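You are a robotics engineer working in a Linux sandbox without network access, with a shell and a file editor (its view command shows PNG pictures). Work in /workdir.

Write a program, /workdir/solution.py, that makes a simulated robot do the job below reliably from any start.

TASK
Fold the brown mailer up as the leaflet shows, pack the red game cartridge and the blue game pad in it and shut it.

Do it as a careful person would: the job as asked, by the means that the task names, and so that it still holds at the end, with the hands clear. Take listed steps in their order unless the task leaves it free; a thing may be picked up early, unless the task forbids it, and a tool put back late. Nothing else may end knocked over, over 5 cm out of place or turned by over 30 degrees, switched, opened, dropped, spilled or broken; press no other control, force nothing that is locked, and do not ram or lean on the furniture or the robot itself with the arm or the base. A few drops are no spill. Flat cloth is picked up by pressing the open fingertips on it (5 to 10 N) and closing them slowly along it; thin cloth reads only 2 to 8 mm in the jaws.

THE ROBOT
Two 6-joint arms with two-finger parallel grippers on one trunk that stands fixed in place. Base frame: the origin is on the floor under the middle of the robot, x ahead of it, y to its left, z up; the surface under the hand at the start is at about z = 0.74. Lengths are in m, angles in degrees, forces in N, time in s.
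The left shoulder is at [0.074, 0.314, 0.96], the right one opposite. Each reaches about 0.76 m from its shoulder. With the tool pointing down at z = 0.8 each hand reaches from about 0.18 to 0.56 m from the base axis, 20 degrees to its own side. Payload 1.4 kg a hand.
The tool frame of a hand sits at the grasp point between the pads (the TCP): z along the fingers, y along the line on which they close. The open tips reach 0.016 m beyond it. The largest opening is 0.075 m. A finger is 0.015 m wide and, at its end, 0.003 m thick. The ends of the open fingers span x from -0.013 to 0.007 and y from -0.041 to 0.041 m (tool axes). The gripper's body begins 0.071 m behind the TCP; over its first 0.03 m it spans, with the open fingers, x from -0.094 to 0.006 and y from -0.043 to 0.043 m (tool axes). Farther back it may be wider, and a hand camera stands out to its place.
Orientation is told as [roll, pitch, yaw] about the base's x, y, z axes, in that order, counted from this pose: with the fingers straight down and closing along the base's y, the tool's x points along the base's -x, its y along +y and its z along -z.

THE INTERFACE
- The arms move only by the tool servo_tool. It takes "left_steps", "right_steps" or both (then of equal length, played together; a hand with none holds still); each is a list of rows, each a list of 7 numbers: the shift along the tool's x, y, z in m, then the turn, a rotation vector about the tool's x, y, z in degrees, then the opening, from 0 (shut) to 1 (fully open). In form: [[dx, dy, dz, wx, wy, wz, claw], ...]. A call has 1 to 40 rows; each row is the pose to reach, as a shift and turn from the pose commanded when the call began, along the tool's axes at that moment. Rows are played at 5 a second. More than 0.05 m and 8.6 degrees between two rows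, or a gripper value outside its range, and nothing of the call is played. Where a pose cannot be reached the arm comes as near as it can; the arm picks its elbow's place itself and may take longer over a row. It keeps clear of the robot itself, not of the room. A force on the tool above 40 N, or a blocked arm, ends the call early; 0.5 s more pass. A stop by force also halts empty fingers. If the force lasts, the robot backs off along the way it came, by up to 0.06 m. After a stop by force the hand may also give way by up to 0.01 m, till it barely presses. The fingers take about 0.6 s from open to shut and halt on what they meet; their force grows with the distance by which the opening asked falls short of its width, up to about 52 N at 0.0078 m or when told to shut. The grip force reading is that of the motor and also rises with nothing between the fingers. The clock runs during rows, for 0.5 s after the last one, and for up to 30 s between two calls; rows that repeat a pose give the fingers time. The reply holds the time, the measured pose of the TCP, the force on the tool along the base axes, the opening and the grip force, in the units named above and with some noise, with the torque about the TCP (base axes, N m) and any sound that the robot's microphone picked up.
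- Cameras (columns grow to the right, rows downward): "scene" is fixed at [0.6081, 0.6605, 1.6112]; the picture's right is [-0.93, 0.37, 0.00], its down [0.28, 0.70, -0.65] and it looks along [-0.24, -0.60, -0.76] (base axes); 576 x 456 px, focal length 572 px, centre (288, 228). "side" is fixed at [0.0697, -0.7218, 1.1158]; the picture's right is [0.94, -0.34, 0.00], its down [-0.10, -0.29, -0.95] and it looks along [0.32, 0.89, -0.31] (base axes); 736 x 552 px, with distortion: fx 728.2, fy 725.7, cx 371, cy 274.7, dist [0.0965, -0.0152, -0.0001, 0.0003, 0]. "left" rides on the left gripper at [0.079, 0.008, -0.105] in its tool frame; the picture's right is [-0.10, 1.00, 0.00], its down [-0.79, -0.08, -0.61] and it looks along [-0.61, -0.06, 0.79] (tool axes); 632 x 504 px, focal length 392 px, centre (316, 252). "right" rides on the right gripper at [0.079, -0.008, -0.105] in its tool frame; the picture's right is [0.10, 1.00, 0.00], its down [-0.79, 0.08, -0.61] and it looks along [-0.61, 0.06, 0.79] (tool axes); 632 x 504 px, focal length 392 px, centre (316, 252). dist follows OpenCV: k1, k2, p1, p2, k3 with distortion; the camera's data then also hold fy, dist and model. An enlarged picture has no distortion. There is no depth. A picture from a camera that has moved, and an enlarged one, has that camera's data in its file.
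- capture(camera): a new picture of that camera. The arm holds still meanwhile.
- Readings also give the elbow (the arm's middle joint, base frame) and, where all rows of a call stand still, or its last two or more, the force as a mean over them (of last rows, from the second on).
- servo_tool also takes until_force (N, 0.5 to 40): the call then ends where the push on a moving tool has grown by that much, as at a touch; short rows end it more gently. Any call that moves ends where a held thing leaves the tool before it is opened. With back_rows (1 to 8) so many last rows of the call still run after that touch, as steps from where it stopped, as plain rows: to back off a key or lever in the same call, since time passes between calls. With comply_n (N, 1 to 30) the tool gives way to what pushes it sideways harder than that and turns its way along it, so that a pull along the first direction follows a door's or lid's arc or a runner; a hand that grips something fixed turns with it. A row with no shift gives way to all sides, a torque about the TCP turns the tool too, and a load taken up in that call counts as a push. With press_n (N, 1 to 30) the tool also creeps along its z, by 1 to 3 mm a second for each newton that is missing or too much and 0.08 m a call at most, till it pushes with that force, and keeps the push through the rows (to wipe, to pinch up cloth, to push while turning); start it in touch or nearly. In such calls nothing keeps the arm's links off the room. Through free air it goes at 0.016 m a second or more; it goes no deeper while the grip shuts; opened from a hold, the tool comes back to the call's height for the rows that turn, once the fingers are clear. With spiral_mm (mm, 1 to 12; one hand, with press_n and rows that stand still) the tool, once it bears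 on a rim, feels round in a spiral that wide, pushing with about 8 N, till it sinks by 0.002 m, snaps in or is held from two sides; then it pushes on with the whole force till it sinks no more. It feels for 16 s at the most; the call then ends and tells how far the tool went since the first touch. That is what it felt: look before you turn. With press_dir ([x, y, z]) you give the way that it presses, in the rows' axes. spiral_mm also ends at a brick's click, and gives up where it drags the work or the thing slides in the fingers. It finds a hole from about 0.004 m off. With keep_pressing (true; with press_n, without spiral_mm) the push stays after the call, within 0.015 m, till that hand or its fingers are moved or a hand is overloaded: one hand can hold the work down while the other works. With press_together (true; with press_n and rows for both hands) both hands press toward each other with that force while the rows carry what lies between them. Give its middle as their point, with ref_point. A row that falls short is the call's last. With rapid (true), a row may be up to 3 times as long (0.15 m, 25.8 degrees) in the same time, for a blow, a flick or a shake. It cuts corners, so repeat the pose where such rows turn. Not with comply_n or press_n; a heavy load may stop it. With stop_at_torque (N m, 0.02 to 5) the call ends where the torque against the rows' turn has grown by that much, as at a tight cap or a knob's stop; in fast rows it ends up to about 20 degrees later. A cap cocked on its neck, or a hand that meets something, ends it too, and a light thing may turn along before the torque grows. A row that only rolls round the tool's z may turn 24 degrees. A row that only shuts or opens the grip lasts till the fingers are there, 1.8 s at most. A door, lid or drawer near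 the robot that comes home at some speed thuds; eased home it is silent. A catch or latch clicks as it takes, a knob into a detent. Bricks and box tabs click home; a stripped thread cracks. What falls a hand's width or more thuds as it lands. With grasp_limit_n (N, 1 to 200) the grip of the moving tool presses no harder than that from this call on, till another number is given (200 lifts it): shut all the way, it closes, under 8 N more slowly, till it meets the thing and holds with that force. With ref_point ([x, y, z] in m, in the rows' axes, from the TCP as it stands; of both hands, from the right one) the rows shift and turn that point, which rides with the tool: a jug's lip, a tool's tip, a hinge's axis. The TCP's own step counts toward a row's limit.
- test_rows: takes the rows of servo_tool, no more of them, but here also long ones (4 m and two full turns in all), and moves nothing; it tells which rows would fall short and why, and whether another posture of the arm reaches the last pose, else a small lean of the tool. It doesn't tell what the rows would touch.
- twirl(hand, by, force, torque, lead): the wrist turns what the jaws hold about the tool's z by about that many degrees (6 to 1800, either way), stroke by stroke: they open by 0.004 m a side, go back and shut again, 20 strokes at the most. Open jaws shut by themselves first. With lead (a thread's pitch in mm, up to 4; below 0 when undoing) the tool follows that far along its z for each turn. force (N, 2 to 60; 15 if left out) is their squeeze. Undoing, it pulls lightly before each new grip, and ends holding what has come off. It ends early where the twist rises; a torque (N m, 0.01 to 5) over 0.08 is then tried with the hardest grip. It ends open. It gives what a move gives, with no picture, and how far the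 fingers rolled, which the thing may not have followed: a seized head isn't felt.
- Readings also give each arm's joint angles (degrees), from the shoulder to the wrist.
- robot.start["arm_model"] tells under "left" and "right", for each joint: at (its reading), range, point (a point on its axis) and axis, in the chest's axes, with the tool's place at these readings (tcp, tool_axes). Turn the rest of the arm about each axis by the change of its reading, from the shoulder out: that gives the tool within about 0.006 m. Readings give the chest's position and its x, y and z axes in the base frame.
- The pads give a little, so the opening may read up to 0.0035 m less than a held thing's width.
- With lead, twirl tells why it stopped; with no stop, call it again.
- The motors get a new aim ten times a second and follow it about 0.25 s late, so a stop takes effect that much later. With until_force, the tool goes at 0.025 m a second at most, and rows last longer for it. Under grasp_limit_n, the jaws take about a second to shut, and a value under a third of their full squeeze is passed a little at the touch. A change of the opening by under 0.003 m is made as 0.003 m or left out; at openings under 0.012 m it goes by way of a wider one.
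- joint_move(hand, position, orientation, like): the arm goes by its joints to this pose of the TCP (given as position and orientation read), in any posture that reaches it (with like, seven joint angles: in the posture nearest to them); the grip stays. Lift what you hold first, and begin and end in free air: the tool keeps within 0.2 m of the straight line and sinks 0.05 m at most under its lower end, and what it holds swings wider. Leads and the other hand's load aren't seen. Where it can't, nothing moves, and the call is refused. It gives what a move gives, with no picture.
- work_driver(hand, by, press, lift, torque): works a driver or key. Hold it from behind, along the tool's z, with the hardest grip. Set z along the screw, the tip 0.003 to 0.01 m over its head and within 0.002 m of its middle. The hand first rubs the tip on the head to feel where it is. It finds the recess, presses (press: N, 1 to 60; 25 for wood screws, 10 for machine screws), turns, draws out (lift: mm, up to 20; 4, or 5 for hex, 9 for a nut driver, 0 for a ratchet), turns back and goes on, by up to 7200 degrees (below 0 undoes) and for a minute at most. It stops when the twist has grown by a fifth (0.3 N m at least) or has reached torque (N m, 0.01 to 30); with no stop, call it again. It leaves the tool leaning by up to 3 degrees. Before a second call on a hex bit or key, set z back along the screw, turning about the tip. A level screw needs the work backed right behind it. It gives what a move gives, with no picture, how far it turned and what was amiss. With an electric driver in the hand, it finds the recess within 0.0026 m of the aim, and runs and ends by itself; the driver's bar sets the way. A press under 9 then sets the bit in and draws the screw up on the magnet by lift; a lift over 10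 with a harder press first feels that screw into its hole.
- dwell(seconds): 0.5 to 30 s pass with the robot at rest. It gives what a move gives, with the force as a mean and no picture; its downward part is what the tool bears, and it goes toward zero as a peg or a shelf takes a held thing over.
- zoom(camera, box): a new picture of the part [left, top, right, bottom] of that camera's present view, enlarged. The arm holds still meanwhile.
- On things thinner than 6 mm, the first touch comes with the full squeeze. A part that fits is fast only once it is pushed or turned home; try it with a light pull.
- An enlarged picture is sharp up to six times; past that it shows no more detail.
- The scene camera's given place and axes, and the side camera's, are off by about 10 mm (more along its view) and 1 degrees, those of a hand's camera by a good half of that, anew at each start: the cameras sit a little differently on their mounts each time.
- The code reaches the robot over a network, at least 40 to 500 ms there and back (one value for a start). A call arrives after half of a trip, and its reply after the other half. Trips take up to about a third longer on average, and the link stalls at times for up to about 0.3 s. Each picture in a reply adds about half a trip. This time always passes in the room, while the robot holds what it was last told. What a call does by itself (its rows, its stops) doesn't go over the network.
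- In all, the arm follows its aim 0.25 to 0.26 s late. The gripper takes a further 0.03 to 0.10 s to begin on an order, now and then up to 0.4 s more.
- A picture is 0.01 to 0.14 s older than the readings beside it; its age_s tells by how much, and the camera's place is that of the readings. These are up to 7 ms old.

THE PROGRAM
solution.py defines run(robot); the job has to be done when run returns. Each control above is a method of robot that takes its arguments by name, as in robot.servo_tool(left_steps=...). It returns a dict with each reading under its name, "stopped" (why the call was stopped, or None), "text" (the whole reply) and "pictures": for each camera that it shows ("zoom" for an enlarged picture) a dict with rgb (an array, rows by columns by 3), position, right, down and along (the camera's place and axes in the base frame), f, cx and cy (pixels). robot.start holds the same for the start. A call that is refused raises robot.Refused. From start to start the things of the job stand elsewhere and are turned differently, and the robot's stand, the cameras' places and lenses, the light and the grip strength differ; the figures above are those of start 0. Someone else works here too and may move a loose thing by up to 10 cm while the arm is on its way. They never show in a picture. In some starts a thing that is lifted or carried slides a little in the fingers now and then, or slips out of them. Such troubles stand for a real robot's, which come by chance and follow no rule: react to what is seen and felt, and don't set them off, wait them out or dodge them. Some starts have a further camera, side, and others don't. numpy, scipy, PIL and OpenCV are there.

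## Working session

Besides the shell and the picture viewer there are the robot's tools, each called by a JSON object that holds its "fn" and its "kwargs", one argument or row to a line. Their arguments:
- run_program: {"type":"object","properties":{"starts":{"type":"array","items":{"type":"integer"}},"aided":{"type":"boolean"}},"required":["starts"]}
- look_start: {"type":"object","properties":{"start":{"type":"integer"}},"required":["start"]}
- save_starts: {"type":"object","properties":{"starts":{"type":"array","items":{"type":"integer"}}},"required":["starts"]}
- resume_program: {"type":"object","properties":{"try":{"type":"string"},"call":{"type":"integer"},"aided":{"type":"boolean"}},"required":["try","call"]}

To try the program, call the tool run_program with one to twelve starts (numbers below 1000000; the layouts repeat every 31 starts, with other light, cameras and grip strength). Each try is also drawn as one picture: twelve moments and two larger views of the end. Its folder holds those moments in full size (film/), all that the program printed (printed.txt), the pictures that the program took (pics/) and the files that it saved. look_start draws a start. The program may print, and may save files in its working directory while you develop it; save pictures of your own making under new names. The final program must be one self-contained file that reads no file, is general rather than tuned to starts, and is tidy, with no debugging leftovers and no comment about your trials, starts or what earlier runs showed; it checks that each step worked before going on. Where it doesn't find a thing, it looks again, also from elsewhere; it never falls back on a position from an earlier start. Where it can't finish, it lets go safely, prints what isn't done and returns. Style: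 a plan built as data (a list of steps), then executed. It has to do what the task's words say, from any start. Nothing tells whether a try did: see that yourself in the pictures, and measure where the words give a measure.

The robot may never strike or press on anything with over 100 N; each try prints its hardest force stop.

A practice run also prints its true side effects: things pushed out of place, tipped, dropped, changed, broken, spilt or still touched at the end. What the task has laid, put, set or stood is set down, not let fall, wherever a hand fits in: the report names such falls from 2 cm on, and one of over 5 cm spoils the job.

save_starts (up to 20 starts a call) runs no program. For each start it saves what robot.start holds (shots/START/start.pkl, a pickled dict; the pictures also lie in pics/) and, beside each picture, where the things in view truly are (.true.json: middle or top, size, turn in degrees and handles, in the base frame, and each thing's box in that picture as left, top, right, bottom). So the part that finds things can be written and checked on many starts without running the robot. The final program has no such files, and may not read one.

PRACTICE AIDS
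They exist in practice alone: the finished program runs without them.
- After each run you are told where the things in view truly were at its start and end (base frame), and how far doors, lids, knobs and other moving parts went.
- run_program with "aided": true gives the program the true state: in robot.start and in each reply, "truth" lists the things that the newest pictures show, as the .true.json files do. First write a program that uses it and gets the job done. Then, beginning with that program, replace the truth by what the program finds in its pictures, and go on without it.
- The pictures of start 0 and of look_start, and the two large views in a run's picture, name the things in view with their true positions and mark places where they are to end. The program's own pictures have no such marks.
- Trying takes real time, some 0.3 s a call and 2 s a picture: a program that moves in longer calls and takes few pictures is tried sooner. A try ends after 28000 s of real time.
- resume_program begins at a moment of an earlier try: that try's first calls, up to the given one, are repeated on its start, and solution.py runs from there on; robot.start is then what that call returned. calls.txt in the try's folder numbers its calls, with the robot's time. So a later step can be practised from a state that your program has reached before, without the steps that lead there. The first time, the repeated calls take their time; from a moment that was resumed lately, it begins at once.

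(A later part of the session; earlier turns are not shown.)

```bash
cd /workdir && cat src/h_pack.py src/i_shut.py src/j_plan.py src/z_run.py
```

```text
from g_fold import *

# ---------------------------------------------------------------- packing

# Ways to take an item, the best first: how far the hand leans, how far its tips are from the middle, and its turn.
GRASPS = [(pitch, along, turn) for turn in (0, 90) for pitch, along in ((10, -5), (20, -5), (30, -8), (40, -18), (50, -28), (58, -32))]


def grasp(pitch, along):
    """Tool across an item, in the item's frame."""
    return upright((along, 0, 5 + 6 * sin(pitch)), 0, pitch, 180)


class Packer(Folder):
    def __init__(self, robot):
        super().__init__(robot)
        self.places, self.carried = {}, None

    def seek(self, item):
        for view in self.overviews([item.hand, OTHER[item.hand]]):
            where = view.find_item(item)
            if where is not None:
                return where
        raise Trouble(f"the {item.name} is nowhere to be seen")

    def way_to_take(self, item, where):
        """The item's frame, turned to suit the arm, and the best grasp that is in reach."""
        ways = [way for way in GRASPS if not way[2] or item.length < OPEN - 6]
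        rooms = np.array([[min(self.hands.room(item.hand, shift(z=z) @ where @ spin(2, turn + flip) @ grasp(*way)) for z in (0, 25))
                           for flip in (0, 180)] for *way, turn in ways])
        best = np.argmax(np.minimum(rooms.max(1), 8))
        return where @ spin(2, ways[best][2] + 180 * rooms[best].argmax()), ways[best]

    def hover(self, item):
        """Bring the open hand over an item. Gives the item's frame as seen from there, and the grasp."""
        where = self.places.pop(item, None)
        for _ in range(6):
            where, way = self.way_to_take(item, self.seek(item) if where is None else where)
            pose = where @ grasp(*way[:2]) @ shift(z=-70)
            while self.hands.room(item.hand, pose) < 2 and pose[0, 3] > 400:
                pose = shift(-10) @ pose
            self.travel(item.hand, pose, OPEN)
            seen = self.view(item.hand).find_item(item)
            if seen is not None and norm((seen - where)[:3, 3]) < 15:
                self.places[item] = seen
                return self.way_to_take(item, seen)
            where = seen
        raise Trouble(f"the {item.name} does not show from above")

    def pick(self, item, where, way):
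        """Take an item just off the table. Gives the tool's pose in the item's frame."""
        hand, hands, pose = item.hand, self.hands, where @ grasp(*way[:2])
        self.travel(hand, shift(z=25) @ pose, OPEN)
        hands.settle(hand, shift(z=25) @ pose, 1.5)
        hands.go(hand, hands.lead(hand, shift(z=25) @ pose) @ pose, pace=8)
        if hands.pose(hand)[2, 3] > pose[2, 3] + 7:
            raise Trouble(f"the fingers came down on the {item.name}")
        hands.settle(hand, pose, 1.5, 2)
        hands.go(hand, Stop(hands.aim(hand), 0), pace=8, rest=3)
        held = inverse(where) @ hands.pose(hand)
        self.carried = item
        self.note(hand, f"picked {twist(inverse(pose) @ hands.pose(hand))}")  # dev
        self.carry(item, shift(z=20) @ pose)
        return shift(y=-held[1, 3]) @ spin(2, -atan2(-held[0, 1], held[1, 1])) @ held

    def carry(self, item, *stops, **options):
        self.hands.go(item.hand, *stops, **options)
        if self.hands.opening(item.hand) < item.width - 8:
            raise Trouble(f"the {item.name} is not in the fingers")

    def set_down(self, item, pose, lead, opening):
        self.carry(item, down(lead @ pose, 1), pace=5, rest=2)
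        self.note(item.hand, f"put {twist(inverse(pose) @ self.hands.pose(item.hand))}")  # dev
        self.hands.set_grip(item.hand, opening, pace=6)
        self.carried = None

    def clear_away(self, item):
        """Move an item to where it is in easy reach and clear of all that the mailer will do."""
        hand, hands, goal = item.hand, self.hands, self.across()
        swept = np.vstack([place(lying(*pose), RIM_POINT[::6]) for pose in np.linspace(self.belief.x[:3], goal, 9)])
        free = lambda spot: min(norm(swept[:, :2] - spot).min() - 85, norm(spot - goal[:2]) - 325)
        where, way = self.hover(item)
        if free(where[:2, 3]) < 0 or way != GRASPS[0]:
            spots = [np.array((x, y * SIDE[hand])) for x in np.arange(goal[0], min(self.edge + 300, 541), 20) for y in range(340, item.farthest, 20)]
            spot = max(spots, key=lambda spot: min(free(spot), 10) - norm(spot - where[:2, 3]) / 50)
            held = self.pick(item, where, way)
            pose = self.roomiest(hand, [lying(*spot, yaw) @ held for yaw in (0, 30 * SIDE[hand])], lambda pose: [pose])
            self.carry(item, *self._leg(hand, hands.aim(hand), shift(z=20) @ pose), pace=25)
            hands.settle(hand, shift(z=20) @ pose, 2)
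            self.set_down(item, pose, hands.lead(hand, shift(z=20) @ pose), OPEN)
            self.places[item] = pose @ inverse(held)
            if free(self.hover(item)[0][:2, 3]) < min(free(spot), 0) - 15:
                raise Trouble(f"the {item.name} is still in the way")
        self.stand_by(hand)

    def pack(self, item):
        """Lay an item into the mailer, on what is there. The hand leans away from the open lid."""
        hand, hands, level = item.hand, self.hands, item.level
        if self.hover(item)[1] != GRASPS[0]:
            self.clear_away(item)
        held = self.pick(item, *self.hover(item))
        at = lambda x, y, z, roll: (self.belief.mailer() @ shift(x * OUTWARD[hand], y, z + item.width / 2 * sin(roll))
                                    @ spin(0, roll) @ spin(2, 90 + 90 * OUTWARD[hand]) @ held)
        over, near = at(0, -6, 72, 15), at(0, 2 - level / 5, CARD + level + 14, 10)
        self.carry(item, *self._leg(hand, hands.aim(hand), at(190, -6, 20, 15)), at(165, -6, 75, 15), over, pace=25)
        hands.settle(hand, over)
        self.carry(item, hands.lead(hand, over) @ near, pace=8)
        hands.settle(hand, near)
        lead = hands.lead(hand, near)
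        self.set_down(item, at(0, 4 - level / 5, CARD + level, 10), lead, item.width + 5)
        hands.go(hand, lead @ near, lead @ over, pace=10)
        self.places.pop(item)
        self.belief.jostle(2, 1)

    def check_packed(self, item):
        """Make sure that an item lies within the walls."""
        for hand in (item.hand, OTHER[item.hand]):
            view = self.overlook(hand, self.spot(0, -10, 20), 230)
            self.belief.see(view, hand, self.hands.reading(hand))
            points = view.on_plane(np.argwhere(view.tinted(item, 0.4) & ~view.arms)[:, ::-1], TABLE + CARD + item.level + 12)
            points = place(inverse(self.belief.mailer()), points)[:, :2]
            inside = points[(abs(points) < (78, 52)).all(1)]
            self.note(hand, f"packed {len(inside)} of {(norm(points) < 140).sum()} area {len(inside) > 3 and cv2.contourArea(cv2.convexHull(np.float32(inside)))}")  # dev
            if len(inside) > 0.9 * (norm(points) < 140).sum() + 50:
                if cv2.contourArea(cv2.convexHull(np.float32(inside))) > 0.5 * item.length * item.width:
                    return
        raise Trouble(f"the {item.name} is not in the mailer")
from h_pack import *

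# ---------------------------------------------------------------- shutting

LID, FLAP, PALM = 94.4, 51.6, 84.0


class Shutter(Packer):
    def fold_wing(self, side):
        name, peak = side + " wing", 158
        over = lambda a, radius=36, height=48: self.tab_pose(name, a, radius, height, ((5, 63, 20), (47, 65, 70)))
        behind = min(self.belief.angle(name), 60) - 17
        self.approach(side, over(behind, 40), 0, (over(behind, 70, 58) - over(behind, 40))[:3, 3])
        crease = self.crease(name, 155)
        self.note(side, "behind", crease)  # dev
        self.sweep(side, crease, over, behind, peak, 2.2, 3.5, 36)
        self.hands.wait(6)
        self.note(side, "held", crease)  # dev
        self.hands.go(side, *map(over, np.linspace(peak, 70, 5)), over(60, 70, 58), pace=16, rest=0)
        self.belief.expect(name, 92, 6)
        self.note(side, "wing")  # dev

    def bend_flap(self, hand):
        """With the open fingers on both sides of the lid, the palm bends the flap over."""
        hands, peak = self.hands, 114
        crease = self.crease("flap", 28 * OUTWARD[hand])

        def cage(angle, above=0):
            x, z = np.add(polar(FLAP, angle), polar(above, 22, 57))
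            return beside(crease, x, z, 22, -OUTWARD[hand], 28, OPEN) @ shift(-6, 0, PALM)

        angle = self.belief.angle("flap")
        self.approach(hand, cage(angle, 15), OPEN, (cage(angle, 90) - cage(angle, 15))[:3, 3])
        hands.settle(hand, cage(angle, 15), 1.5)
        hands.go(hand, *[down(cage(a), np.interp(a, (30, 60), (0, 3.5))) for a in np.linspace(angle, peak, 8)], pace=8, rest=5)
        self.note(hand, "cage", crease)  # dev
        hands.go(hand, *map(cage, (90, 70, 55)), cage(55, 90), pace=14)
        self.belief.expect("flap", 56, 6)
        self.note(hand, "flap")  # dev

    def on_lid(self, hand, x, z, slope, opening, force=0.0):
        """The open fingers across the lid's crease, the hind tip at (x, z) of that crease."""
        return down(beside(self.crease("lid"), x, z, slope, -OUTWARD[hand], 20, opening) @ shift(-6), force, opening)

    @staticmethod
    def wedge(lid, flap, off=0.0):
        """Place, slope and opening of fingers that have one tip on the lid and the other on the flap."""
        slope = np.interp(lid, (0, 20, 67), (14, 10, 27))
        front = np.add(polar(LID, lid), polar(35, lid + flap, CARD / 2 + off))
        across, normal = np.array(polar(0, slope, 1)), np.array(polar(0, lid, 1))
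        opening = min((CARD / 2 + off - front @ normal) / (across @ normal), OPEN)
        return *(front + opening * across), slope, opening

    def back_up(self, hand):
        """Set the shut fingers behind the back wall, so that the mailer cannot slide away."""
        side = OUTWARD[hand]
        behind = lambda y: self.belief.mailer() @ pointing((0, y, 34), (0.93 * side, 0.12, 0.35), (0, -1, 0))
        self.approach(hand, behind(66), 0, self.belief.mailer()[:3, :3] @ (20 * side, 12, 12))
        self.hands.settle(hand, behind(66), 1.5)
        self.hands.go(hand, self.hands.lead(hand, behind(66)) @ behind(56), pace=4)
        self.hands.settle(hand, behind(56), 1.5, 1)
        self.hold = Hold(hand, behind(66), 0, False)
        self.note(hand, f"backs {place(inverse(self.belief.mailer()) @ self.hands.pose(hand), (0, 0, TIP))}")  # dev

    def shut_lid(self, hand):
        """One fingertip keeps the flap bent while the other tips the lid, until the flap is behind the front wall."""
        hands, bent = self.hands, 118
        wedge = lambda lid, flap, off=0.0: self.on_lid(hand, *self.wedge(lid, flap, off), np.interp(flap, (60, 100), (0, 2.5)))
        lid, flap = self.belief.angle("lid"), self.belief.angle("flap")
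        start = wedge(lid, flap, 8)
        self.approach(hand, start.pose, start.grip, (0, 0, 20))
        way = ((lid + 2, 65, 3), (lid + 4, 80, 1), (lid + 6, 95), (lid + 10, 108), (max(25, lid + 11), 114), (max(38, lid + 12), bent), (50, bent))
        hands.go(hand, *[wedge(*stop) for stop in way], pace=5)
        hands.settle(hand, wedge(50, bent).pose, 1.5)
        self.note(hand, "settled")  # dev
        lead = hands.lead(hand, wedge(50, bent).pose)
        hands.go(hand, *[Stop(lead @ wedge(a, bent).pose, wedge(a, bent).grip) for a in (58, 58, 66)], pace=4, rest=3)
        self.note(hand, "in")  # dev
        along = norm(self.wedge(66, bent)[:2])
        press = lambda angle, slope, opening, force: self.on_lid(hand, *polar(along, angle, CARD / 2), slope, opening, force)
        hands.go(hand, press(67, 14, 52, 4), press(70, 5, OPEN, 4), pace=6)
        self.note(hand, "opened")  # dev
        hands.go(hand, press(80, 5, OPEN, 6), press(90, 5, OPEN, 8), press(90, 5, OPEN, 12), pace=5)
        self.note(hand, "down")  # dev
        hands.wait(8)
        hands.go(hand, press(90, 5, OPEN, 0), shift(z=40) @ press(90, 5, OPEN, 0).pose)
        self.let_go()
        self.belief.expect("lid", 88, 4)
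        self.belief.expect("flap", 91, 2)
        self.note(hand, "shut")  # dev
from i_shut import *

# ---------------------------------------------------------------- the plan

# A step holds the mailer with one hand (or not), works on it, and checks what came of it.
Step = namedtuple("Step", "name hold work check")


def folded(**ranges):
    return call("check", {name.replace("_", " "): angles for name, angles in ranges.items()})


ON_LID = call("press_flat", "flap", x=-15, y=135, yaw=300, lean=14, toward=300, opening=50, force=17)
ON_BASE = call("press_flat", "front", x=-35, y=24, yaw=60, lean=28, toward=60, opening=50, force=17)
ON_MIDDLE = call("press_flat", "back", x=30, y=0, yaw=0, lean=15, toward=270, opening=0, force=10)
BY_FRONT = call("hold_wall", "left", "front", along=62, radius=36, pitch=38)
BY_BACK = call("hold_wall", "left", "back", along=71, radius=48, pitch=-47)
BY_RIGHT_SIDE = call("hold_side", "right")
BY_FRONT_WITH = {hand: call("hold_wall", hand, "front", along=42, radius=40, pitch=28) for hand in HANDS}
BEHIND = call("back_up", "right")
EAR, WING, LOCKED = (62, 110), (82, 125), (78, 102)

PLAN = [
    Step("find the mailer", None, call("survey"), None),
    Step("clear the cartridge away", None, call("clear_away", CARTRIDGE), None),
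    Step("clear the pad away", None, call("clear_away", PAD), None),
    Step("lay the blank across", None, call("lay_across"), None),
    Step("lift the flap's edge", ON_LID, call("fold_flat", "flap", along=0, reach=FLAP, peak=55, seconds=0.5), folded(flap=(20, 60))),
    Step("raise the front wall", ON_BASE, call("fold_flat", "front", along=-35, reach=58, peak=112, seconds=3), folded(front=(48, 100))),
    Step("bend the front wall upright", None, call("bend_front"),
         folded(front=(83, 100), left_front_ear=(-45, 45), right_front_ear=(-45, 45))),
    Step("raise the back wall", ON_MIDDLE, call("raise_back"), folded(back=(38, 95))),
    Step("turn the mailer to the robot", None, call("turn_to_robot"), None),
    Step("bend the back wall upright", None, call("bend_back", "left"), folded(back=(66, 95))),
    Step("fold the right front ear in", BY_FRONT, call("fold_ear", "right", "front"), folded(right_front_ear=EAR)),
    Step("fold the right back ear in", BY_BACK, call("fold_ear", "right", "back"), folded(right_back_ear=EAR)),
    Step("fold the right side", BY_BACK, call("fold_side", "right"), folded(right_outer_wall=LOCKED)),
    Step("fold the left front ear in", BY_RIGHT_SIDE, call("fold_ear", "left", "front"), folded(left_front_ear=EAR)),
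    Step("fold the left back ear in", BY_RIGHT_SIDE, call("fold_ear", "left", "back"), folded(left_back_ear=EAR)),
    Step("fold the left side", BY_RIGHT_SIDE, call("fold_side", "left"), folded(left_outer_wall=LOCKED)),
    Step("pack the cartridge", None, call("pack", CARTRIDGE), call("check_packed", CARTRIDGE)),
    Step("pack the pad", None, call("pack", PAD), call("check_packed", PAD)),
    Step("fold the right wing in", BY_FRONT_WITH["left"], call("fold_wing", "right"), folded(right_wing=WING)),
    Step("fold the left wing in", BY_FRONT_WITH["right"], call("fold_wing", "left"), folded(left_wing=WING)),
    Step("bend the flap in", None, call("bend_flap", "left"), folded(flap=(45, 95), lid=(-15, 30))),
    Step("shut the lid", BEHIND, call("shut_lid", "left"), folded(lid=(82, 100))),
]


class Worker(Shutter):
    """Carries steps out, and tries again where they fail."""
    holding = None

    def carry_out(self, step):
        failures, self.leeway = 0, 2.0
        while True:
            try:
                if not (failures and self.is_done(step)):
                    self.attempt(step)
                return
            except Shifted:
                self.leeway *= 1.5
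            except (Trouble, self.robot.Refused) as trouble:
                failures += 1
                print(f"{step.name}: {trouble}")
                if failures == 4:
                    raise
                self.withdraw()

    def attempt(self, step):
        if step.hold is not self.holding or not self.hold:
            self.let_go()
            self.bring_home()
            self.holding = step.hold
            if step.hold:
                step.hold(self)
                self.belief.jostle(2, 1)
        step.work(self)
        if step.check:
            step.check(self)

    def is_done(self, step):
        """Whether a step that failed has had its effect all the same."""
        try:
            if step.check:
                step.check(self)
            return bool(step.check)
        except Trouble:
            return False

    def withdraw(self):
        """Let go of everything and bring both hands clear."""
        hands = self.hands
        if self.carried:
            hand, self.carried = self.carried.hand, None
            if hands.opening(hand) > 30:
                hands.go(hand, shift(z=TABLE + TIP + 4 - hands.pose(hand)[2, 3]) @ hands.pose(hand), pace=6)
            hands.set_grip(hand, min(hands.opening(hand) + 8, OPEN), pace=6)
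        for hand in sorted(HANDS, key=lambda hand: bool(self.hold) and hand == self.hold.hand):
            if self.hold and hand == self.hold.hand:
                self.let_go()
            elif hands.opening(hand) > hands.grip[hand] + 1.5:
                hands.set_grip(hand, min(hands.opening(hand) + 15, OPEN))
            self.stand_by(hand)
        self.belief.jostle(5, 3, 3)
from j_plan import *

def run(robot):
    worker, done = Worker(robot), 0
    try:
        for step in PLAN:
            worker.carry_out(step)
            done += 1
    except (Trouble, robot.Refused):
        print("Not done:", "; ".join(step.name for step in PLAN[done:]))
    try:
        worker.withdraw()
    except (Trouble, robot.Refused) as trouble:
        print("The hands could not be brought clear:", trouble)
    if done == len(PLAN):
        print("The mailer is folded, packed and shut.")
```

```bash
cd /workdir && cat dev/xq.py dev/y1.py dev/dry2.py dev/ed.py dev/dbg.py dev/mk.py run.sh; ls runs | tail -20; nproc
```

```text
from j_plan import *
import pickle, os, time, json
np.set_printoptions(precision=1, suppress=True, linewidth=220)
TN={'front wall':'front','back wall':'back','tuck flap':'flap','left lid wing':'left wing','right lid wing':'right wing'}
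def short(n): return ''.join(w[0].upper() if w in('left','right') else w[:3] for w in n.split())
class Spy:
    def __init__(s,robot,n=0):
        s.r=robot; s.start=robot.start; s.Refused=robot.Refused; s.n=s.n0=n; s.ang={}; s.things={}; s.t=0; s.note(robot.start)
    def note(s,r):
        s.fresh=set(); s.t=r.get('time_s',s.t)
        for t in r.get('truth',[]):
            if 'now' in t:
                if t['name'].startswith('brown mailer'): k=TN.get(t['name'][13:],t['name'][13:]); s.ang[k]=t['now']; s.fresh.add(k)
            else: s.things[t['name']]=t; s.fresh.add(t['name'])
        snd=[l for l in r.get('text','').split('\n') if l.strip() and not re.match(r'time_s|(left|right)_(mean|pos|ori|con|ft_|ope|gri|joi|elb)|chest|(left|right) joints allow|truth|taken|Picture|picture',l)]
        if snd and s.n>s.n0: print('   TEXT',s.n,[l[:200] for l in snd])
    def __getattr__(s,k):
        f=getattr(s.r,k)
        def g(*a,**kw):
            r=f(*a,**kw); s.n+=1; s.note(r); return r
        return g
    def pose(s):
        t=s.things.get('brown mailer'); return t and np.array([t['centre'][0]*1000,t['centre'][1]*1000,t['yaw']])
def pd(a,b): d=a-b; d[2]=wrap(d[2]); return d
class Dev(Worker):
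    last={}; teach=False; offset=None; looks=0
    def note(j,h,tag,K=None,pt=(0,0,TIP)):
        a=j.robot.ang; t=j.robot.things.get('brown mailer'); s=''
        if K is not None:
            P,F=j.hands.bearing(h); p=place(inverse(K)@P,pt); F=F@K[:3,:3]; b=atan2(p[2],p[0])
            s=f'r{np.hypot(p[0],p[2]):.0f} b{b:.0f} y{p[1]:.0f} Fr{F[0]*cos(b)+F[2]*sin(b):.1f} Ft{F[2]*cos(b)-F[0]*sin(b):.1f} '
        if t: a={**a,'x':t['centre'][0]*1000,'y':t['centre'][1]*1000,'yaw':t['yaw'],'tilt':t['tilt']}
        ch={k:v for k,v in a.items() if abs(v-j.last.get(k,0))>0.9}; j.last={**j.last,**ch}
        print(f'  #{j.robot.n} {tag} {s}op{j.hands.opening(h):.1f} |',' '.join(f'{short(k)} {v:g}' for k,v in ch.items()))
    def view(j,camera):
        v=super().view(camera); fi=v.find_item; spy=j.robot
        pickle.dump(dict(n=spy.n,hand=camera,camera=v.camera,cast=j.casts[camera],arms=np.packbits(v.arms),reading=j.hands.reading(camera) if camera in HANDS else None,x=j.belief.x.copy(),cov=j.belief.cov.astype('f8'),mounts=j.belief.mounts,ang=dict(spy.ang),fresh=spy.fresh,things=spy.things,offset=j.offset,step=j.step),open(f'view{spy.n:03d}.pkl','wb'))
        def logged(item):
            v.last=None; w=fi(item); t=spy.things.get(item.name)
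            print(f'  item#{spy.n} {camera} {item.name[:3]}',v.last and np.array(v.last),None if w is None else w[:2,3],'' if w is None or not t else f'err {np.r_[w[:2,3]-np.multiply(t["centre"][:2],1000),wrap(2*(atan2(w[1,0],w[0,0])-t["yaw"]-90))/2]}')
            return w
        v.find_item=logged
        return v
    def hook(j):
        see=j.belief.see
        def logged(view,hand,reading,doubtful=()):
            b,spy=j.belief,j.robot; x0=b.x.copy(); q=see(view,hand,reading,doubtful); j.looks+=1
            open(f'see{spy.n:03d}.json','w').write(json.dumps(list(doubtful)))
            tp=spy.pose(); e=None if tp is None or 'brown mailer' not in spy.fresh else pd(b.x[:3],tp)
            ok=bool(q and q>FITS); s=''
            for c in CREASES:
                bad=c in spy.fresh and abs(b.angle(c)-spy.ang[c])>5
                if c in doubtful or bad: s+=f' {short(c)} {x0[crease_index(c)]:.0f}>{b.angle(c):.0f}~{b.doubt(c):.1f}({spy.ang.get(c)}{"" if c in spy.fresh else "?"}){"!" if bad else ""}'
                if bad and j.teach and (ok or c not in doubtful) and abs(b.angle(c)-spy.ang[c])>8: b.expect(c,spy.ang[c],1)
            if e is not None and ok:
                if j.offset is not None and j.step>0 and (norm((e-j.offset)[:2])>4.5 or abs((e-j.offset)[2])>2.5):
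                    s+=' POSE!'
                    if j.teach: b.x[:3]=b.x[:3]-e+j.offset
                else: j.offset=e if j.offset is None or j.step==0 else 0.7*j.offset+0.3*e
            print(f'  see#{spy.n} {hand[0]} q{q and round(q,2)} d{b.x[:3]-x0[:3]} e{e}{s}')
            return q
        j.belief.see=logged
    def state(j):
        s=j.robot; t=s.things.get('brown mailer')
        return f'{t and s.pose()} '+' '.join(f'{short(k)} {v:.0f}{"" if k in s.fresh else "?"}' for k,v in s.ang.items() if abs(v)>1.5)
    def save(j):
        s=j.robot
        pickle.dump(dict(job=dict(casts=j.casts,edge=j.edge,worker=j.worker,home=j.home,offset=j.offset,step=j.step),hold=j.hold and tuple(j.hold),holding=[k for k,p in enumerate(PLAN) if p.hold is j.holding][0],places={k.name:v for k,v in j.places.items()},
            lens={h:{**s.start['pictures'][h],'rgb':np.zeros((504,632,1),np.uint8)} for h in HANDS},mounts=j.belief.mounts,x=j.belief.x,cov=j.belief.cov,sent=j.hands.sent,grip=j.hands.grip,reply={k:v for k,v in j.hands.reply.items() if k not in('pictures','truth')},ang=s.ang,things=s.things),open(f'ck{s.n}.pkl','wb'))
def dev_job(robot,src=None,call_=None):
    spy=Spy(robot,call_ or 0)
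    if src:
        ck=pickle.load(open(f'/workdir/runs/{src}/ck{call_}.pkl','rb'))
        spy.start={**ck['reply'],'pictures':ck['lens']}
        j=Dev.__new__(Dev); j.__dict__.update(ck['job']); j.hold=ck['hold'] and Hold(*ck['hold']); j.holding=PLAN[ck['holding']].hold; j.carried=None
        j.places={i:ck['places'][i.name] for i in (CARTRIDGE,PAD) if i.name in ck['places']}
        j.robot=spy; j.belief=Belief(ck['mounts']); j.belief.x,j.belief.cov=ck['x'],ck['cov']
        j.hands=Hands(spy,j.belief); j.hands.sent,j.hands.grip=ck['sent'],ck['grip']; spy.ang={**ck['ang'],**spy.ang}; spy.things={**ck['things'],**spy.things}
    else: j=Dev(spy); j.step=0
    j.hook(); return j
def play(j,until=99,most=4):
    t0=time.process_time(); end='ok'
    try:
        while j.step<min(until,len(PLAN)):
            j.carry_out(PLAN[j.step]); j.step+=1; j.save()
            print(f'== {j.step-1} {PLAN[j.step-1].name} ck{j.robot.n} t={j.robot.t:.0f} cpu={time.process_time()-t0:.0f}',j.state(),f'edge {j.edge}'*(j.step==1),flush=True)
        if j.step==len(PLAN): j.withdraw(); j.hands.snap('scene')
    except Exception as e:
        import traceback; end=f'FAILED {PLAN[min(j.step,len(PLAN)-1)].name}: {e!r}'
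        if not isinstance(e,Trouble): print(traceback.format_exc())
    print('\n'*40+'END',end,j.step,j.state())
from xq import *
def run(robot):
    j=dev_job(robot); j.teach=True; play(j,6)
"""dry2.py starts...: the whole plan on a kinematic stand-in"""
import sys; sys.path[:0]=['/workdir/src','/workdir/dev']
from xq import *
import io, contextlib, traceback
class Dry:
    Refused=RuntimeError
    def __init__(s,start):
        s.start=dict(pickle.load(open(f'/workdir/shots/{start}/start.pkl','rb'))); s.t=0; s.pics=s.start['pictures']
        s.cmd={h:read_pose(s.start,h) for h in HANDS}; s.op={h:75. for h in HANDS}; s.start.update(s.reply())
    def reply(s):
        r=dict(stopped=None,text='click',time_s=round(s.t,1),pictures=s.pics)
        for h in HANDS:
            m=s.cmd[h]@DOWN
            r.update({h+'_position':m[:3,3]/1000,h+'_orientation':Rotation.from_matrix(m[:3,:3]).as_euler('xyz',degrees=True),h+'_contact_force':[0,0,0],h+'_ft_torque':[0,0,0],h+'_opening':max(s.op[h],4.5)/1000,h+'_gripper_force':0})
        return r
    def servo_tool(s,**kw):
        for h in HANDS:
            if h+'_steps' in kw:
                rows=kw[h+'_steps']; n=len(rows); last=np.eye(4)
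                for r in rows:
                    m=motion(np.multiply(r[:6],(1e3,1e3,1e3,1,1,1))); d=twist(inverse(last)@m); last=m
                    assert norm(d[:3])<=50 and norm(d[3:])<=8.6,d
                s.cmd[h]=s.cmd[h]@m; s.op[h]=rows[-1][6]*75
        s.t+=n/5+0.8; return s.reply()
    def dwell(s,seconds): s.t+=seconds; return s.reply()
    def capture(s,camera): s.t+=.5; return s.reply()
def truths(n):
    T={}
    for c in ('left','right','scene'):
        T.update({t['name']:t for t in json.load(open(f'/workdir/shots/{n}/pics/000_{c}.true.json'))['things']})
    return T
EDGE={11:390,27:345,4:320,17:320,24:320}
class Blind(Worker):
    def note(j,*a): pass
    def view(j,camera):
        j.hands.snap(camera); j.pics+=1
        class V:
            def table_edge(v): return j.E
            def find_mailer(v,*a): return j.M
            def find_item(v,item): return j.places.get(item,j.I[item]) if item not in j.moved else j.moved[item]
        return V()
    def glance(j,h,doubtful=()):
        j.view(h); j.belief.cov[:22,:22]=np.eye(22)*.3; return .9
    def carry(j,item,*s,**o): j.hands.go(item.hand,*s,**o)
    def set_down(j,item,pose,lead,opening):
        super().set_down(item,pose,lead,opening); j.moved[item]=pose@inverse(j.heldp)
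    def pick(j,item,where,way):
        j.heldp=super().pick(item,where,way); j.log.append(f'{item.name[:3]}{way}'); return j.heldp
    def check_packed(j,item): j.overlook(item.hand,j.spot(0,-10,20),230)
def trial(n,edge=None,yaw=None,until=99):
    T=truths(n); j=Blind(Dry(n)); t=T['brown mailer']; j.pics=0; j.log=[]; j.moved={}
    j.E=edge or EDGE.get(n,165); j.M=np.array([t['centre'][0]*1000,t['centre'][1]*1000,t['yaw'] if yaw is None else yaw])
    j.I={i:lying(T[i.name]['centre'][0]*1000,T[i.name]['centre'][1]*1000,T[i.name]['yaw']+90) if i.name in T else lying(420,330*SIDE[i.hand],0) for i in (CARTRIDGE,PAD)}
    t0=time.process_time(); bad=[]
    for k,step in enumerate(PLAN[:until]):
        try: j.leeway=99; j.attempt(step)
        except Trouble as e:
            fr=[f.name for f in traceback.extract_tb(e.__traceback__)][2:5]; bad.append(f'{k} {step.name}: {e} {fr}')
            if k<4: break
            j.hold=None; j.hands.robot.cmd={h:standing_by(h) for h in HANDS}; j.hands.reply=j.hands.robot.reply(); j.hands.sent=dict(j.hands.robot.cmd)
    print(n,j.M,f't={j.hands.robot.t:.0f} pics={j.pics} cpu={time.process_time()-t0:.0f}',j.log,{i.name[:3]:m[:2,3].round() for i,m in j.moved.items()} if until<9 else '',*['\n    '+b for b in bad],flush=True)
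    return j
if __name__=='__main__':
    for n in sys.argv[2:] or range(31): trial(int(n),until=int(sys.argv[1]))
def sub(p,*pairs):
    s=open(p).read()
    for a,b in zip(pairs[::2],pairs[1::2]):
        assert s.count(a)==1,(p,a,s.count(a)); s=s.replace(a,b)
    open(p,'w').write(s)
def cut(p,a,b,new):
    s=open(p).read(); i=s.index(a); j=s.index(b,i) if b else len(s); open(p,'w').write(s[:i]+new+s[j:])
import sys,time,pickle; sys.path[:0]=['/workdir/src']
from d_belief import *
from PIL import Image
np.set_printoptions(precision=2,suppress=True,linewidth=170)
def overlay(p,L,sc=1):
    im=cv2.resize(p['rgb'],None,fx=sc,fy=sc,interpolation=cv2.INTER_CUBIC)
    g=L['views'][RIM_PANEL[L['rims']]]; at=pixels(p,np.einsum('nij,nj->ni',g[:,:3,:3],RIM_POINT[L['rims']])+g[:,:3,3])
    for u,f,o in zip(at,L['found'],L['edges'].outer): cv2.circle(im,tuple(int(x) for x in ((u+0.5)*sc-0.5)*16),20,[(255,0,255),(255,0,0),(0,255,255),(0,255,0)][2*int(f)+int(o)],-1,cv2.LINE_AA,4)
    return im
def grid(ims,cols,name='/workdir/pics/m.png',w=None):
    if w: ims=[cv2.resize(i,(w,w*i.shape[0]//i.shape[1]),interpolation=cv2.INTER_AREA) for i in ims]
    ims=list(ims)+[ims[0]*0]*(-len(ims)%cols)
    Image.fromarray(np.vstack([np.hstack(ims[i:i+cols]) for i in range(0,len(ims),cols)])).save(name)
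def truth(r,n):
    for t in r.get('truth',[]):
        if t['name']==n: return t
def start_belief(st,sp=(8,2)):
    b=Belief({h:fit_mount(st['pictures'][h],h,st[h+'_opening']*1000)[0] for h in HANDS})
    t=truth(st,'brown mailer')
    for i,(v,s) in enumerate(zip([t['centre'][0]*1000,t['centre'][1]*1000,t['yaw']],(sp[0],sp[0],sp[1]))): b.loosen(i,s,v)
    return b
#!/usr/bin/env python3
"""mk.py [extra dev files]: src/*.py + extras -> solution.py"""
import sys,glob,re,py_compile
parts=sorted(glob.glob('/workdir/src/[a-y]_*.py'))+(['/workdir/dev/'+f for f in sys.argv[1:]] if sys.argv[1:] else glob.glob('/workdir/src/z_*.py'))
out='\n\n'.join(re.sub(r'^from ([a-z]_\w+|xp|xq|x\w+lib) import \*\n+','',open(f).read(),flags=re.M) for f in parts)
if not sys.argv[1:]: out=''.join(l for l in out.splitlines(True) if not l.rstrip().endswith('# dev'))
open('/workdir/solution.py','w').write(out); py_compile.compile('/workdir/solution.py',doraise=True); print(len(out.splitlines()),'lines')
#!/bin/bash
PYTHONPATH=$PYTHONPATH:/workdir/dev:/workdir/src exec python3 "$@"
040_start3
041_start3
042_start3
043_start3
044_start3
045_start3
046_start3
047_start3
048_start0
048_start13
048_start16
048_start19
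048_start2
048_start23
048_start27
048_start28
048_start29
048_start4
048_start6
048_start7
2
```

```bash
cd /workdir/runs && grep -h "== 0" 048_*/printed.txt | cut -c1-140; for s in 7 23 28; do echo "--- $s"; sed -n '/== 2/,$p' 048_start$s/printed.txt | head -14 | cut -c1-200; done
```

```text
== 0 find the mailer ck19 t=36 cpu=4 [307.  98. -77.]  edge 165.0
== 0 find the mailer ck19 t=39 cpu=4 [485.  96. -84.]  edge 274.0
== 0 find the mailer ck19 t=41 cpu=3 [404. 109. 165.]  edge 224.0
== 0 find the mailer ck19 t=46 cpu=3 [ 414. -121.   15.]  edge 165.0
== 0 find the mailer ck46 t=107 cpu=11 [ 486. -116.  -89.]  edge 282.0
== 0 find the mailer ck23 t=47 cpu=4 [ 445.   -7. -127.]  edge 222.0
== 0 find the mailer ck19 t=45 cpu=5 [ 454.   10. -149.]  edge 322.0
== 0 find the mailer ck23 t=46 cpu=5 [ 452. -108. -103.]  edge 268.0
== 0 find the mailer ck19 t=41 cpu=5 [303. -84. -71.]  edge 165.0
== 0 find the mailer ck19 t=43 cpu=4 [467.  50. 113.]  edge 328.0
== 0 find the mailer ck21 t=40 cpu=4 [ 382. -158.  -97.]  edge 218.0
== 0 find the mailer ck23 t=55 cpu=6 [480. -96.  96.]  edge 218.0
--- 7
== 2 clear the pad away ck59 t=122 cpu=8 [480. -96.  96.]  
  see#64 l q0.99 d[ 0.9 -1.2 -0.5] e[ 0.7 -8.9 -1.5]
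  see#72 l q0.99 d[ 0.9 -0.5  0. ] e[ 1.6 -9.4 -1.4]
   TEXT 75 ["left hand out of reach, approached as far as the arm can: row 3 (row 3: the arm would meet the robot's body; short by 0.003 m and 0.0 degrees)"]
  #75 dragged {'left': array([-26.2,  10.9]), 'right': array([-2.8, -4.3])} [367.9  -0.7 741.2] op0.0 | x 425 y 8 yaw 131
  see#79 l q0.05 d[0. 0. 0.] e[-58.1  -7.7  48.3]
  see#81 l q0.13 d[0. 0. 0.] e[-58.1  -7.7  48.3]
  see#91 l q0.99 d[1.9 1.4 0.8] e[ 1.5 -7.4 -1.8]
  see#98 l q0.99 d[ 0.4  1.  -0. ] e[ 1.9 -6.4 -1.8]
  #101 dragged {'left': array([-28.7,   7.2]), 'right': array([ 4.5, -0.6])} [362.7  -0.7 740.8] op0.0 | x 412 y 18 yaw 142
  see#105 l q0.1 d[0. 0. 0.] e[-50.3 -16.7  37.9]
  see#107 l q0.11 d[0. 0. 0.] e[-50.3 -16.7  37.9]
  see#114 l q0.07 d[0. 0. 0.] e[-104.9   -2.3   -2.2]
  see#116 l q0.19 d[0. 0. 0.] e[-104.9   -2.3   -2.2] fro -0>-0~5.7(0.1) bac -0>-0~6.1(-0.0) lid 0>0~7.0(0.0) fla -0>-0~7.0(0.0) Rbacear 0>0~6.3(0.1) Rfroear 1>1~5.8(0.1) Routwal 1>1~5.9(-0.0) Rwaltop
--- 23
== 2 clear the pad away ck56 t=98 cpu=6 [ 445.   -7. -127.]  
  see#60 l q0.99 d[-0.4 -0.8  0.1] e[-1.   4.7 -0.4]
  #63 dragged {'left': array([-7.2,  2.1]), 'right': array([-30. ,  -8.6])} [366.7   0.5 741.2] op0.0 | x 422 y -19 yaw -140
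  see#67 l q0.05 d[0. 0. 0.] e[-55.3  18.5 -39.9]
  see#69 l q0.08 d[0. 0. 0.] e[-55.3  18.5 -39.9]
  see#74 l q0.06 d[0. 0. 0.] e[ 65.9  50.5 -38.4]
  see#76 l q0.15 d[0. 0. 0.] e[ 65.9  50.5 -38.4] fro 0>0~5.7(0.0) bac -0>-0~5.7(0.0) lid -0>-0~5.7(0.0) fla -0>-0~5.7(-0.0?) Rbacear 0>0~5.7(0.0) Rfroear -0>-0~5.7(0.0) Routwal -0>-0~5.7(-0.0) Rwalto
lay the blank across: the mailer does not look as it should
  see#82 l q0.28 d[0. 0. 0.] e[ 65.9  50.5 -38.4]
  see#84 l q0.13 d[0. 0. 0.] e[ 65.9  50.5 -38.4]
  see#86 l q0.14 d[0. 0. 0.] e[ 65.9  50.5 -38.4]
  see#88 l q0.13 d[0. 0. 0.] e[ 65.9  50.5 -38.4]
  see#90 l q0.14 d[0. 0. 0.] e[ 65.9  50.5 -38.4] fro 0>0~9.5(0.0) bac -0>-0~9.5(0.0) lid -0>-0~9.5(0.0) fla -0>-0~9.5(-0.0) Rbacear 0>0~9.5(0.0) Rfroear -0>-0~9.5(0.0?) Routwal -0>-0~9.5(-0.0?) Rwalt
lay the blank across: the mailer does not look as it should
--- 28
== 2 clear the pad away ck56 t=94 cpu=7 [ 452. -108. -103.]  
  see#61 l q0.99 d[ 0.4 -0.9  0.1] e[-4.8 -3.5 -0.5]
  #64 dragged {'left': array([-9. ,  2.4]), 'right': array([-33.6,  -0.8])} [366.4   4.3 739.7] op0.0 | x 388 y -22 yaw -157
  see#68 l q0.1 d[0. 0. 0.] e[-19.6  26.3 -24.9]
  see#70 l q0.07 d[0. 0. 0.] e[-19.6  26.3 -24.9]
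  see#77 l q0.1 d[0. 0. 0.] e[ 79.2   5.5 -41.8]
  see#79 l q0.19 d[0. 0. 0.] e[ 79.2   5.5 -41.8] fro 0>0~5.7(0.0) bac -0>-0~5.7(-0.0) lid -0>-0~5.7(0.0?) fla 0>0~5.7(-0.0?) Rbacear 0>0~5.7(0.1) Rfroear -0>-0~5.7(0.1) Routwal -0>-0~5.7(0.0) Rwaltop
lay the blank across: the mailer does not look as it should
  see#85 l q0.07 d[0. 0. 0.] e[ 79.2   5.5 -41.8]
  see#87 l q0.13 d[0. 0. 0.] e[ 79.2   5.5 -41.8]
  see#89 l q0.12 d[0. 0. 0.] e[ 79.2   5.5 -41.8]
  see#91 l q0.19 d[0. 0. 0.] e[ 79.2   5.5 -41.8]
  see#93 l q0.16 d[0. 0. 0.] e[ 79.2   5.5 -41.8] fro 0>0~9.5(0.0) bac -0>-0~9.5(-0.0) lid -0>-0~9.5(0.0) fla 0>0~9.5(-0.0) Rbacear 0>0~9.5(0.1) Rfroear -0>-0~9.5(0.1?) Routwal -0>-0~9.5(0.0) Rwaltop 
lay the blank across: the mailer does not look as it should
```

```bash
cd /workdir/runs && for s in 2 13; do echo "--- $s"; sed -n '/== 2/,$p' 048_start$s/printed.txt | head -16 | cut -c1-260; done; for s in 6 16; do echo "--- $s"; grep -n "item#" 048_start$s/printed.txt | head -8 | cut -c1-160; done
```

```text
--- 2
== 2 clear the pad away ck81 t=167 cpu=13 [ 486. -116.  -89.]  
  see#85 l q1.0 d[ 0.4  0.1 -0.4] e[-0.3 -7.7 -0.8]
  #88 dragged {'left': array([-22.1,  11.2]), 'right': array([-10.2,  -7.7])} [364.2   2.6 741.4] op0.0 | x 417 y -13 yaw -67
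  see#92 l q0.01 d[0. 0. 0.] e[-52.8  15.6  33.5]
  see#94 l q0.07 d[0. 0. 0.] e[-52.8  15.6  33.5]
  see#99 l q0.99 d[15. 14. -2.] e[ 0.1 -7.4 -0.6]
  see#104 l q0.99 d[0.6 1.4 0. ] e[ 0.7 -6.  -0.6]
  #107 dragged {'left': array([-23.7,   9.5]), 'right': array([ 3.2, -4.7])} [361.7  -0.2 740.7] op0.0 | x 408 y 19 yaw -46
  see#111 l q0.0 d[0. 0. 0.] e[-46.3 -19.2  45.5]
  see#113 l q0.05 d[0. 0. 0.] e[-46.3 -19.2  45.5]
  see#118 l q1.0 d[17.4 11.4 -0.5] e[ 0.4 -6.8 -0.9]
  see#123 l q0.99 d[ 0.5  0.9 -0.3] e[ 0.9 -5.9 -1.1]
  #126 dragged {'left': array([-26.3,   6.7]), 'right': array([13.4, -8. ])} [363.5   0.7 740.1] op0.0 | x 393 y 30 yaw -31
  see#130 l q0.04 d[0. 0. 0.] e[-27.5 -30.3  29.6]
  see#132 l q0.07 d[0. 0. 0.] e[-27.5 -30.3  29.6]
  see#137 l q0.98 d[17.  15.  -1.8] e[-0.  -5.4 -1. ]
--- 13
== 2 clear the pad away ck54 t=88 cpu=6 [485.  96. -84.]  
  see#58 l q1.0 d[ 0.4 -0.6 -0.1] e[-0.5  6.8  1. ]
   TEXT 61 ["left hand out of reach, approached as far as the arm can: row 4 (row 4: the arm would meet the robot's body; short by 0.007 m and 0.0 degrees)"]
  #61 dragged {'left': array([-29.2,   3.2]), 'right': array([-12.7,  -3.6])} [373.   -2.6 741.8] op0.0 | x 394 y 29 yaw -30
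  see#65 l q0.07 d[0. 0. 0.] e[-20.  -31.6  29.3]
  see#67 l q0.08 d[0. 0. 0.] e[-20.  -31.6  29.3]
  see#74 l q0.95 d[-2.   0.7 -0. ] e[-0.8  5.3  0.6]
  see#80 l q0.99 d[0.6 0.1 0.2] e[-0.3  5.4  0.8]
  #83 dragged {'left': array([-40.6,  -0. ]), 'right': array([  0.5, -12.2])} [369.4  -2.3 740.8] op0.0 | x 383 y 8 yaw -19
  see#87 l q0.98 d[ 12.9  16.5 -12.7] e[-2.8  2.2  1.7] POSE!
  see#93 l q0.99 d[-0.  -1.1  0.4] e[-0.7  5.1  1.3]
  #96 dragged {'left': array([-39.4,  -1.5]), 'right': array([ 1.7, -8.9])} [368.4  -1.6 740.9] op0.0 | x 378 y 1 yaw -14
  see#100 l q0.99 d[ 7.7  4.4 -7.4] e[-2.   2.8  1. ]
  see#105 l q0.98 d[ 0.6  1.7 -0.2] e[-1.3  4.5  0.8]
  #108 dragged {'left': array([-33.3,  -1. ]), 'right': array([ 2.9, -2.4])} [366.9  -1.6 740.9] op0.0 | x 377 y 0 yaw -13
  see#112 l q0.98 d[ 7.4  4.2 -5.8] e[-2.6  2.6  0.8]
--- 6
6:  item#22 scene red [ 0.6 -0.4] [488.5  42. ] err [ -0.5 -12.    1.2]
7:  item#24 left red [ 0.5 -0.5] [492.1  56.1] err [ 3.1  2.1 -0.8]
10:  item#36 left red [ 0.7 -0.7] [498.6 340.8] err [ 0.6  3.8 -0.3]
12:  item#38 scene blu [ 0.6 -0.1] [ 479.1 -376.9] err [ 6.1 -8.9 -0.4]
13:  item#40 right blu [38.4 17.7] None 
14:  item#41 scene blu [ 0.8 -0. ] [ 479.1 -377.7] err [ 6.1 -9.7  0.4]
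15:  item#43 right blu [45.2 13.9] None 
16:  item#44 scene blu [0.9 0. ] [ 479.2 -377.5] err [ 6.2 -9.5  0.6]
--- 16
6:  item#20 scene red [ 1. -1.] [384.5 407.2] err [22.5 14.2 -1. ]
7:  item#22 left red [0.5 0.1] [366.5 390. ] err [ 4.5 -3.  -0.5]
8:  item#24 left red [0.5 0.1] [366.9 388.9] err [ 4.9 -4.1 -1.7]
10:  item#26 scene blu [0.7 0.4] [ 334.3 -167.2] err [ 9.3 18.8 -2.3]
11:  item#28 right blu [27.4 10.2] None 
12:  item#29 scene blu [9.6 7.3] None 
13:  item#31 right blu [0.7 0.3] [ 317.3 -195.8] err [-7.7 -9.8 -1. ]
14:  item#33 right blu [38.4  0.7] None 
```

```bash
cd /workdir && grep -n -A28 "def drag" /tmp/src_047/*.py | cut -d- -f3- | head -60; grep -l "drag" runs/*/printed.txt | head -20; grep -h -i "drag" runs/0[0-4][0-7]_*/printed.txt | cut -c1-200 | head -20
```

```text
runs/013_start3/printed.txt
runs/039_start3/printed.txt
runs/040_start3/printed.txt
runs/044_start3/printed.txt
runs/048_start13/printed.txt
runs/048_start19/printed.txt
runs/048_start2/printed.txt
runs/048_start23/printed.txt
runs/048_start27/printed.txt
runs/048_start28/printed.txt
runs/048_start4/printed.txt
runs/048_start7/printed.txt
  dragged #17 left tip [22.2 90.2  4.1] lead [ -3.7  -7.3 -13.1] F [-1.4  5.8  7.7] op 0.0 | [0.368, 0.015, 0.741] 6.0 0 Lwin 0.5 Lbacear 0.5
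  dragged #17 right tip [ -6.7 -70.    2.9] lead [-11.9 -12.9 -11.9] F [ 0.4 -1.   3.4] op 0.0 | [0.368, 0.015, 0.741] 6.0 0 Lwin 0.5 Lbacear 0.5
== ck 22 dragged t=67.2 [0.368, 0.014, 0.742] 6.0 0 Lwin 0.5? Lbacear 0.5
dragged op 9.1 in [-9.4  3.2 15.5] F [-0.4  0.4 -8.6] g 7.3 [90.0, 69.9, 110.2, 60.2, 89.1]
  #187 dragged r16 b103 y2 Fr-4.5 Ft1.5 op12.7 | x 396
```

```bash
cd /workdir/runs && for s in 4 19 27; do echo "--- $s"; grep -h "== 2\|dragged" 048_start$s/printed.txt | head -5 | cut -c1-160; done; ls 048_start2 | head -30 | tr '\n' ' '; sed -n 86,89p 048_start2/calls.txt | cut -c1-400
```

```text
--- 4
== 2 clear the pad away ck38 t=74 cpu=5 [467.  50. 113.]  
  #46 dragged {'left': array([-30.9,   2.6]), 'right': array([ 4.4, -3.9])} [403.4  -3.4 740.3] op0.0 | x 433 y 30 yaw 145
  #66 dragged {'left': array([-35.2,  -1.5]), 'right': array([ 8.9, -7.7])} [404.6  -3.3 740.4] op0.0 | x 428 y 16 yaw 159
  #85 dragged {'left': array([-32.5,   3.1]), 'right': array([ 4.8, -4.7])} [401.4  -0.6 740.3] op0.0 | x 421 y 14 yaw 164
  #98 dragged {'left': array([-31.1,   0.1]), 'right': array([ 3.7, -4.8])} [403.   -1.3 740.1] op0.0 | x 417 y 12 yaw 167
--- 19
== 2 clear the pad away ck41 t=88 cpu=5 [ 414. -121.   15.]  
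  #50 dragged {'left': array([-10.5,  10.3]), 'right': array([-35.3,   7.8])} [367.2   7.3 740. ] op0.0 | x 371 y -27 yaw 14
  #63 dragged {'left': array([-7.1, 12.6]), 'right': array([-25.8,  -5.6])} [364.1   2.  739.9] op0.0 | x 358 y -13 yaw 9
  #75 dragged {'left': array([-1.7,  9.8]), 'right': array([-21.8,  -3.2])} [364.4   0.3 739.9] op0.0 | x 354 y -11 yaw 7
  #87 dragged {'left': array([-0.8,  6.8]), 'right': array([-17.2,   0.6])} [366.1   0.3 740. ] op0.0 | y -10 yaw 6
--- 27
== 2 clear the pad away ck52 t=98 cpu=7 [ 454.   10. -149.]  
  #59 dragged {'left': array([-16. ,   1.6]), 'right': array([-28.7,  -5.7])} [398.6   0.7 741.5] op0.0 | x 431 y 3 yaw -157
  #78 dragged {'left': array([-8.2,  4.8]), 'right': array([-27. ,  -6.4])} [397.9  -0.1 741. ] op0.0 | x 423 y 1 yaw -160
  #97 dragged {'left': array([-6. ,  5.5]), 'right': array([-27.2,  -5.4])} [398.    0.1 741. ] op0.0 | x 418 yaw -163
  #117 dragged {'left': array([-4.4,  5. ]), 'right': array([-26. ,  -4.4])} [397.6   0.6 741.1] op0.0 | x 414 y 0 yaw -165
calls.txt ck46.pkl ck65.pkl ck81.pkl film film.png pics printed.txt see011.json see013.json see016.json see018.json see023.json see025.json see038.json see040.json see043.json see045.json see085.json see092.json see094.json see099.json see104.json see111.json see113.json see118.json see123.json see130.json see132.json see137.json 86 178.9 s servo_tool
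87 187.4 s servo_tool
88 189.2 s servo_tool
89 191.6 s servo_tool
```

```bash
cd /workdir && head -12 runs/013_start3/printed.txt | cut -c1-220; grep -l "dragged" dev/*.py; grep -h -B22 -A3 "'dragged'" dev/x[0-4].py dev/e*.py 2>/dev/null | head -50 | cut -c1-200; ls runs/013_start3 | head -20 | tr '\n' ' '
```

```text
  see#4 left q 0.98 pose [352.1 161.6  24.9] d [-1.9  0.6 -0.1] 
  see#6 left q 0.93 pose [351.9 161.5  25. ] d [-0.2 -0.1  0.1] 
  see#9 right q 0.97 pose [353.6 163.4  25. ] d [ 1.7  2.  -0. ] 
  see#11 right q 0.98 pose [354.  163.9  25.3] d [0.4 0.5 0.3] 
== ck 13 calibrated t=38.4 [0.354, 0.161, 0.741] 25.0 0 
  pressed #16 left tip [19.3 83.3  2.7] lead [ -0.7  -0.3 -11.7] F [ 0.3  4.5 11.3] op 0.0 | [0.354, 0.161, 0.741] 25.0 0 
  pressed #16 right tip [-17.7 -83.2   3.2] lead [ -0.9   0.3 -12.2] F [-1.8 -2.5  4.4] op 0.0 | [0.354, 0.161, 0.741] 25.0 0 
  dragged #17 left tip [22.2 90.2  4.1] lead [ -3.7  -7.3 -13.1] F [-1.4  5.8  7.7] op 0.0 | [0.368, 0.015, 0.741] 6.0 0 Lwin 0.5 Lbacear 0.5
  dragged #17 right tip [ -6.7 -70.    2.9] lead [-11.9 -12.9 -11.9] F [ 0.4 -1.   3.4] op 0.0 | [0.368, 0.015, 0.741] 6.0 0 Lwin 0.5 Lbacear 0.5
{'left': array([18.6, 82.9,  0. ]), 'right': array([-18.6, -82.9,   0. ])}
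  see#21 left q 0.94 pose [366.6  16.5   6.6] d [ 6.6 16.5  6.6] 
== ck 22 dragged t=67.2 [0.368, 0.014, 0.742] 6.0 0 Lwin 0.5? Lbacear 0.5
dev/x1.py
dev/x8lib.py
from xp import *
def drag(j,x,y,yaw):
    H=j.hands; B0=j.belief.mailer(); turn=wrap(yaw-j.heading()); p0=j.belief.x[:3].copy()
    loc={h:place(inverse(B0),B0[:3,3]+place(spin(2,-turn/2),(0,85*SIDE[h],0))) for h in HANDS}
    def tool(h,f,z): return upright(place(shift(p0[0]+(x-p0[0])*f,p0[1]+(y-p0[1])*f,TABLE+z)@spin(2,p0[2]+turn*f),loc[h]),0,28,110*SIDE[h])
    for h in HANDS: j.travel(h,tool(h,0,25),0)
    H.move({h:[tool(h,0,6),tool(h,0,-9)] for h in HANDS},pace=6)
    for h in HANDS: show(j,h,'pressed')
    H.move({h:[tool(h,f,-9) for f in np.linspace(0,1,8)] for h in HANDS},pace=8)
    for h in HANDS: show(j,h,'dragged',shift(x,y,TABLE)@spin(2,yaw))
    print(loc)
    now={h:H.pose(h) for h in HANDS}
    H.move({h:[now[h],shift(z=40)@now[h]] for h in HANDS})
    j.belief.x[:3]=x,y,p0[2]+turn; j.belief.jostle(12,5)
def run(robot):
    j=dev_job(robot); seed(j)
    for h in HANDS: j.stand_by(h)
    for h in HANDS:
        j.look(h); j.look(h,unlike=[j.camera(h)[:3,3]]); j.stand_by(h)
    ck(j,'calibrated')
    drag(j,360,0,0)
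    j.stand_by('right'); j.look('left'); ck(j,'dragged')
calls.txt ck13.pkl ck22.pkl film film.png pics printed.txt see004.pkl see006.pkl see009.pkl see011.pkl see021.pkl solution.py 
```

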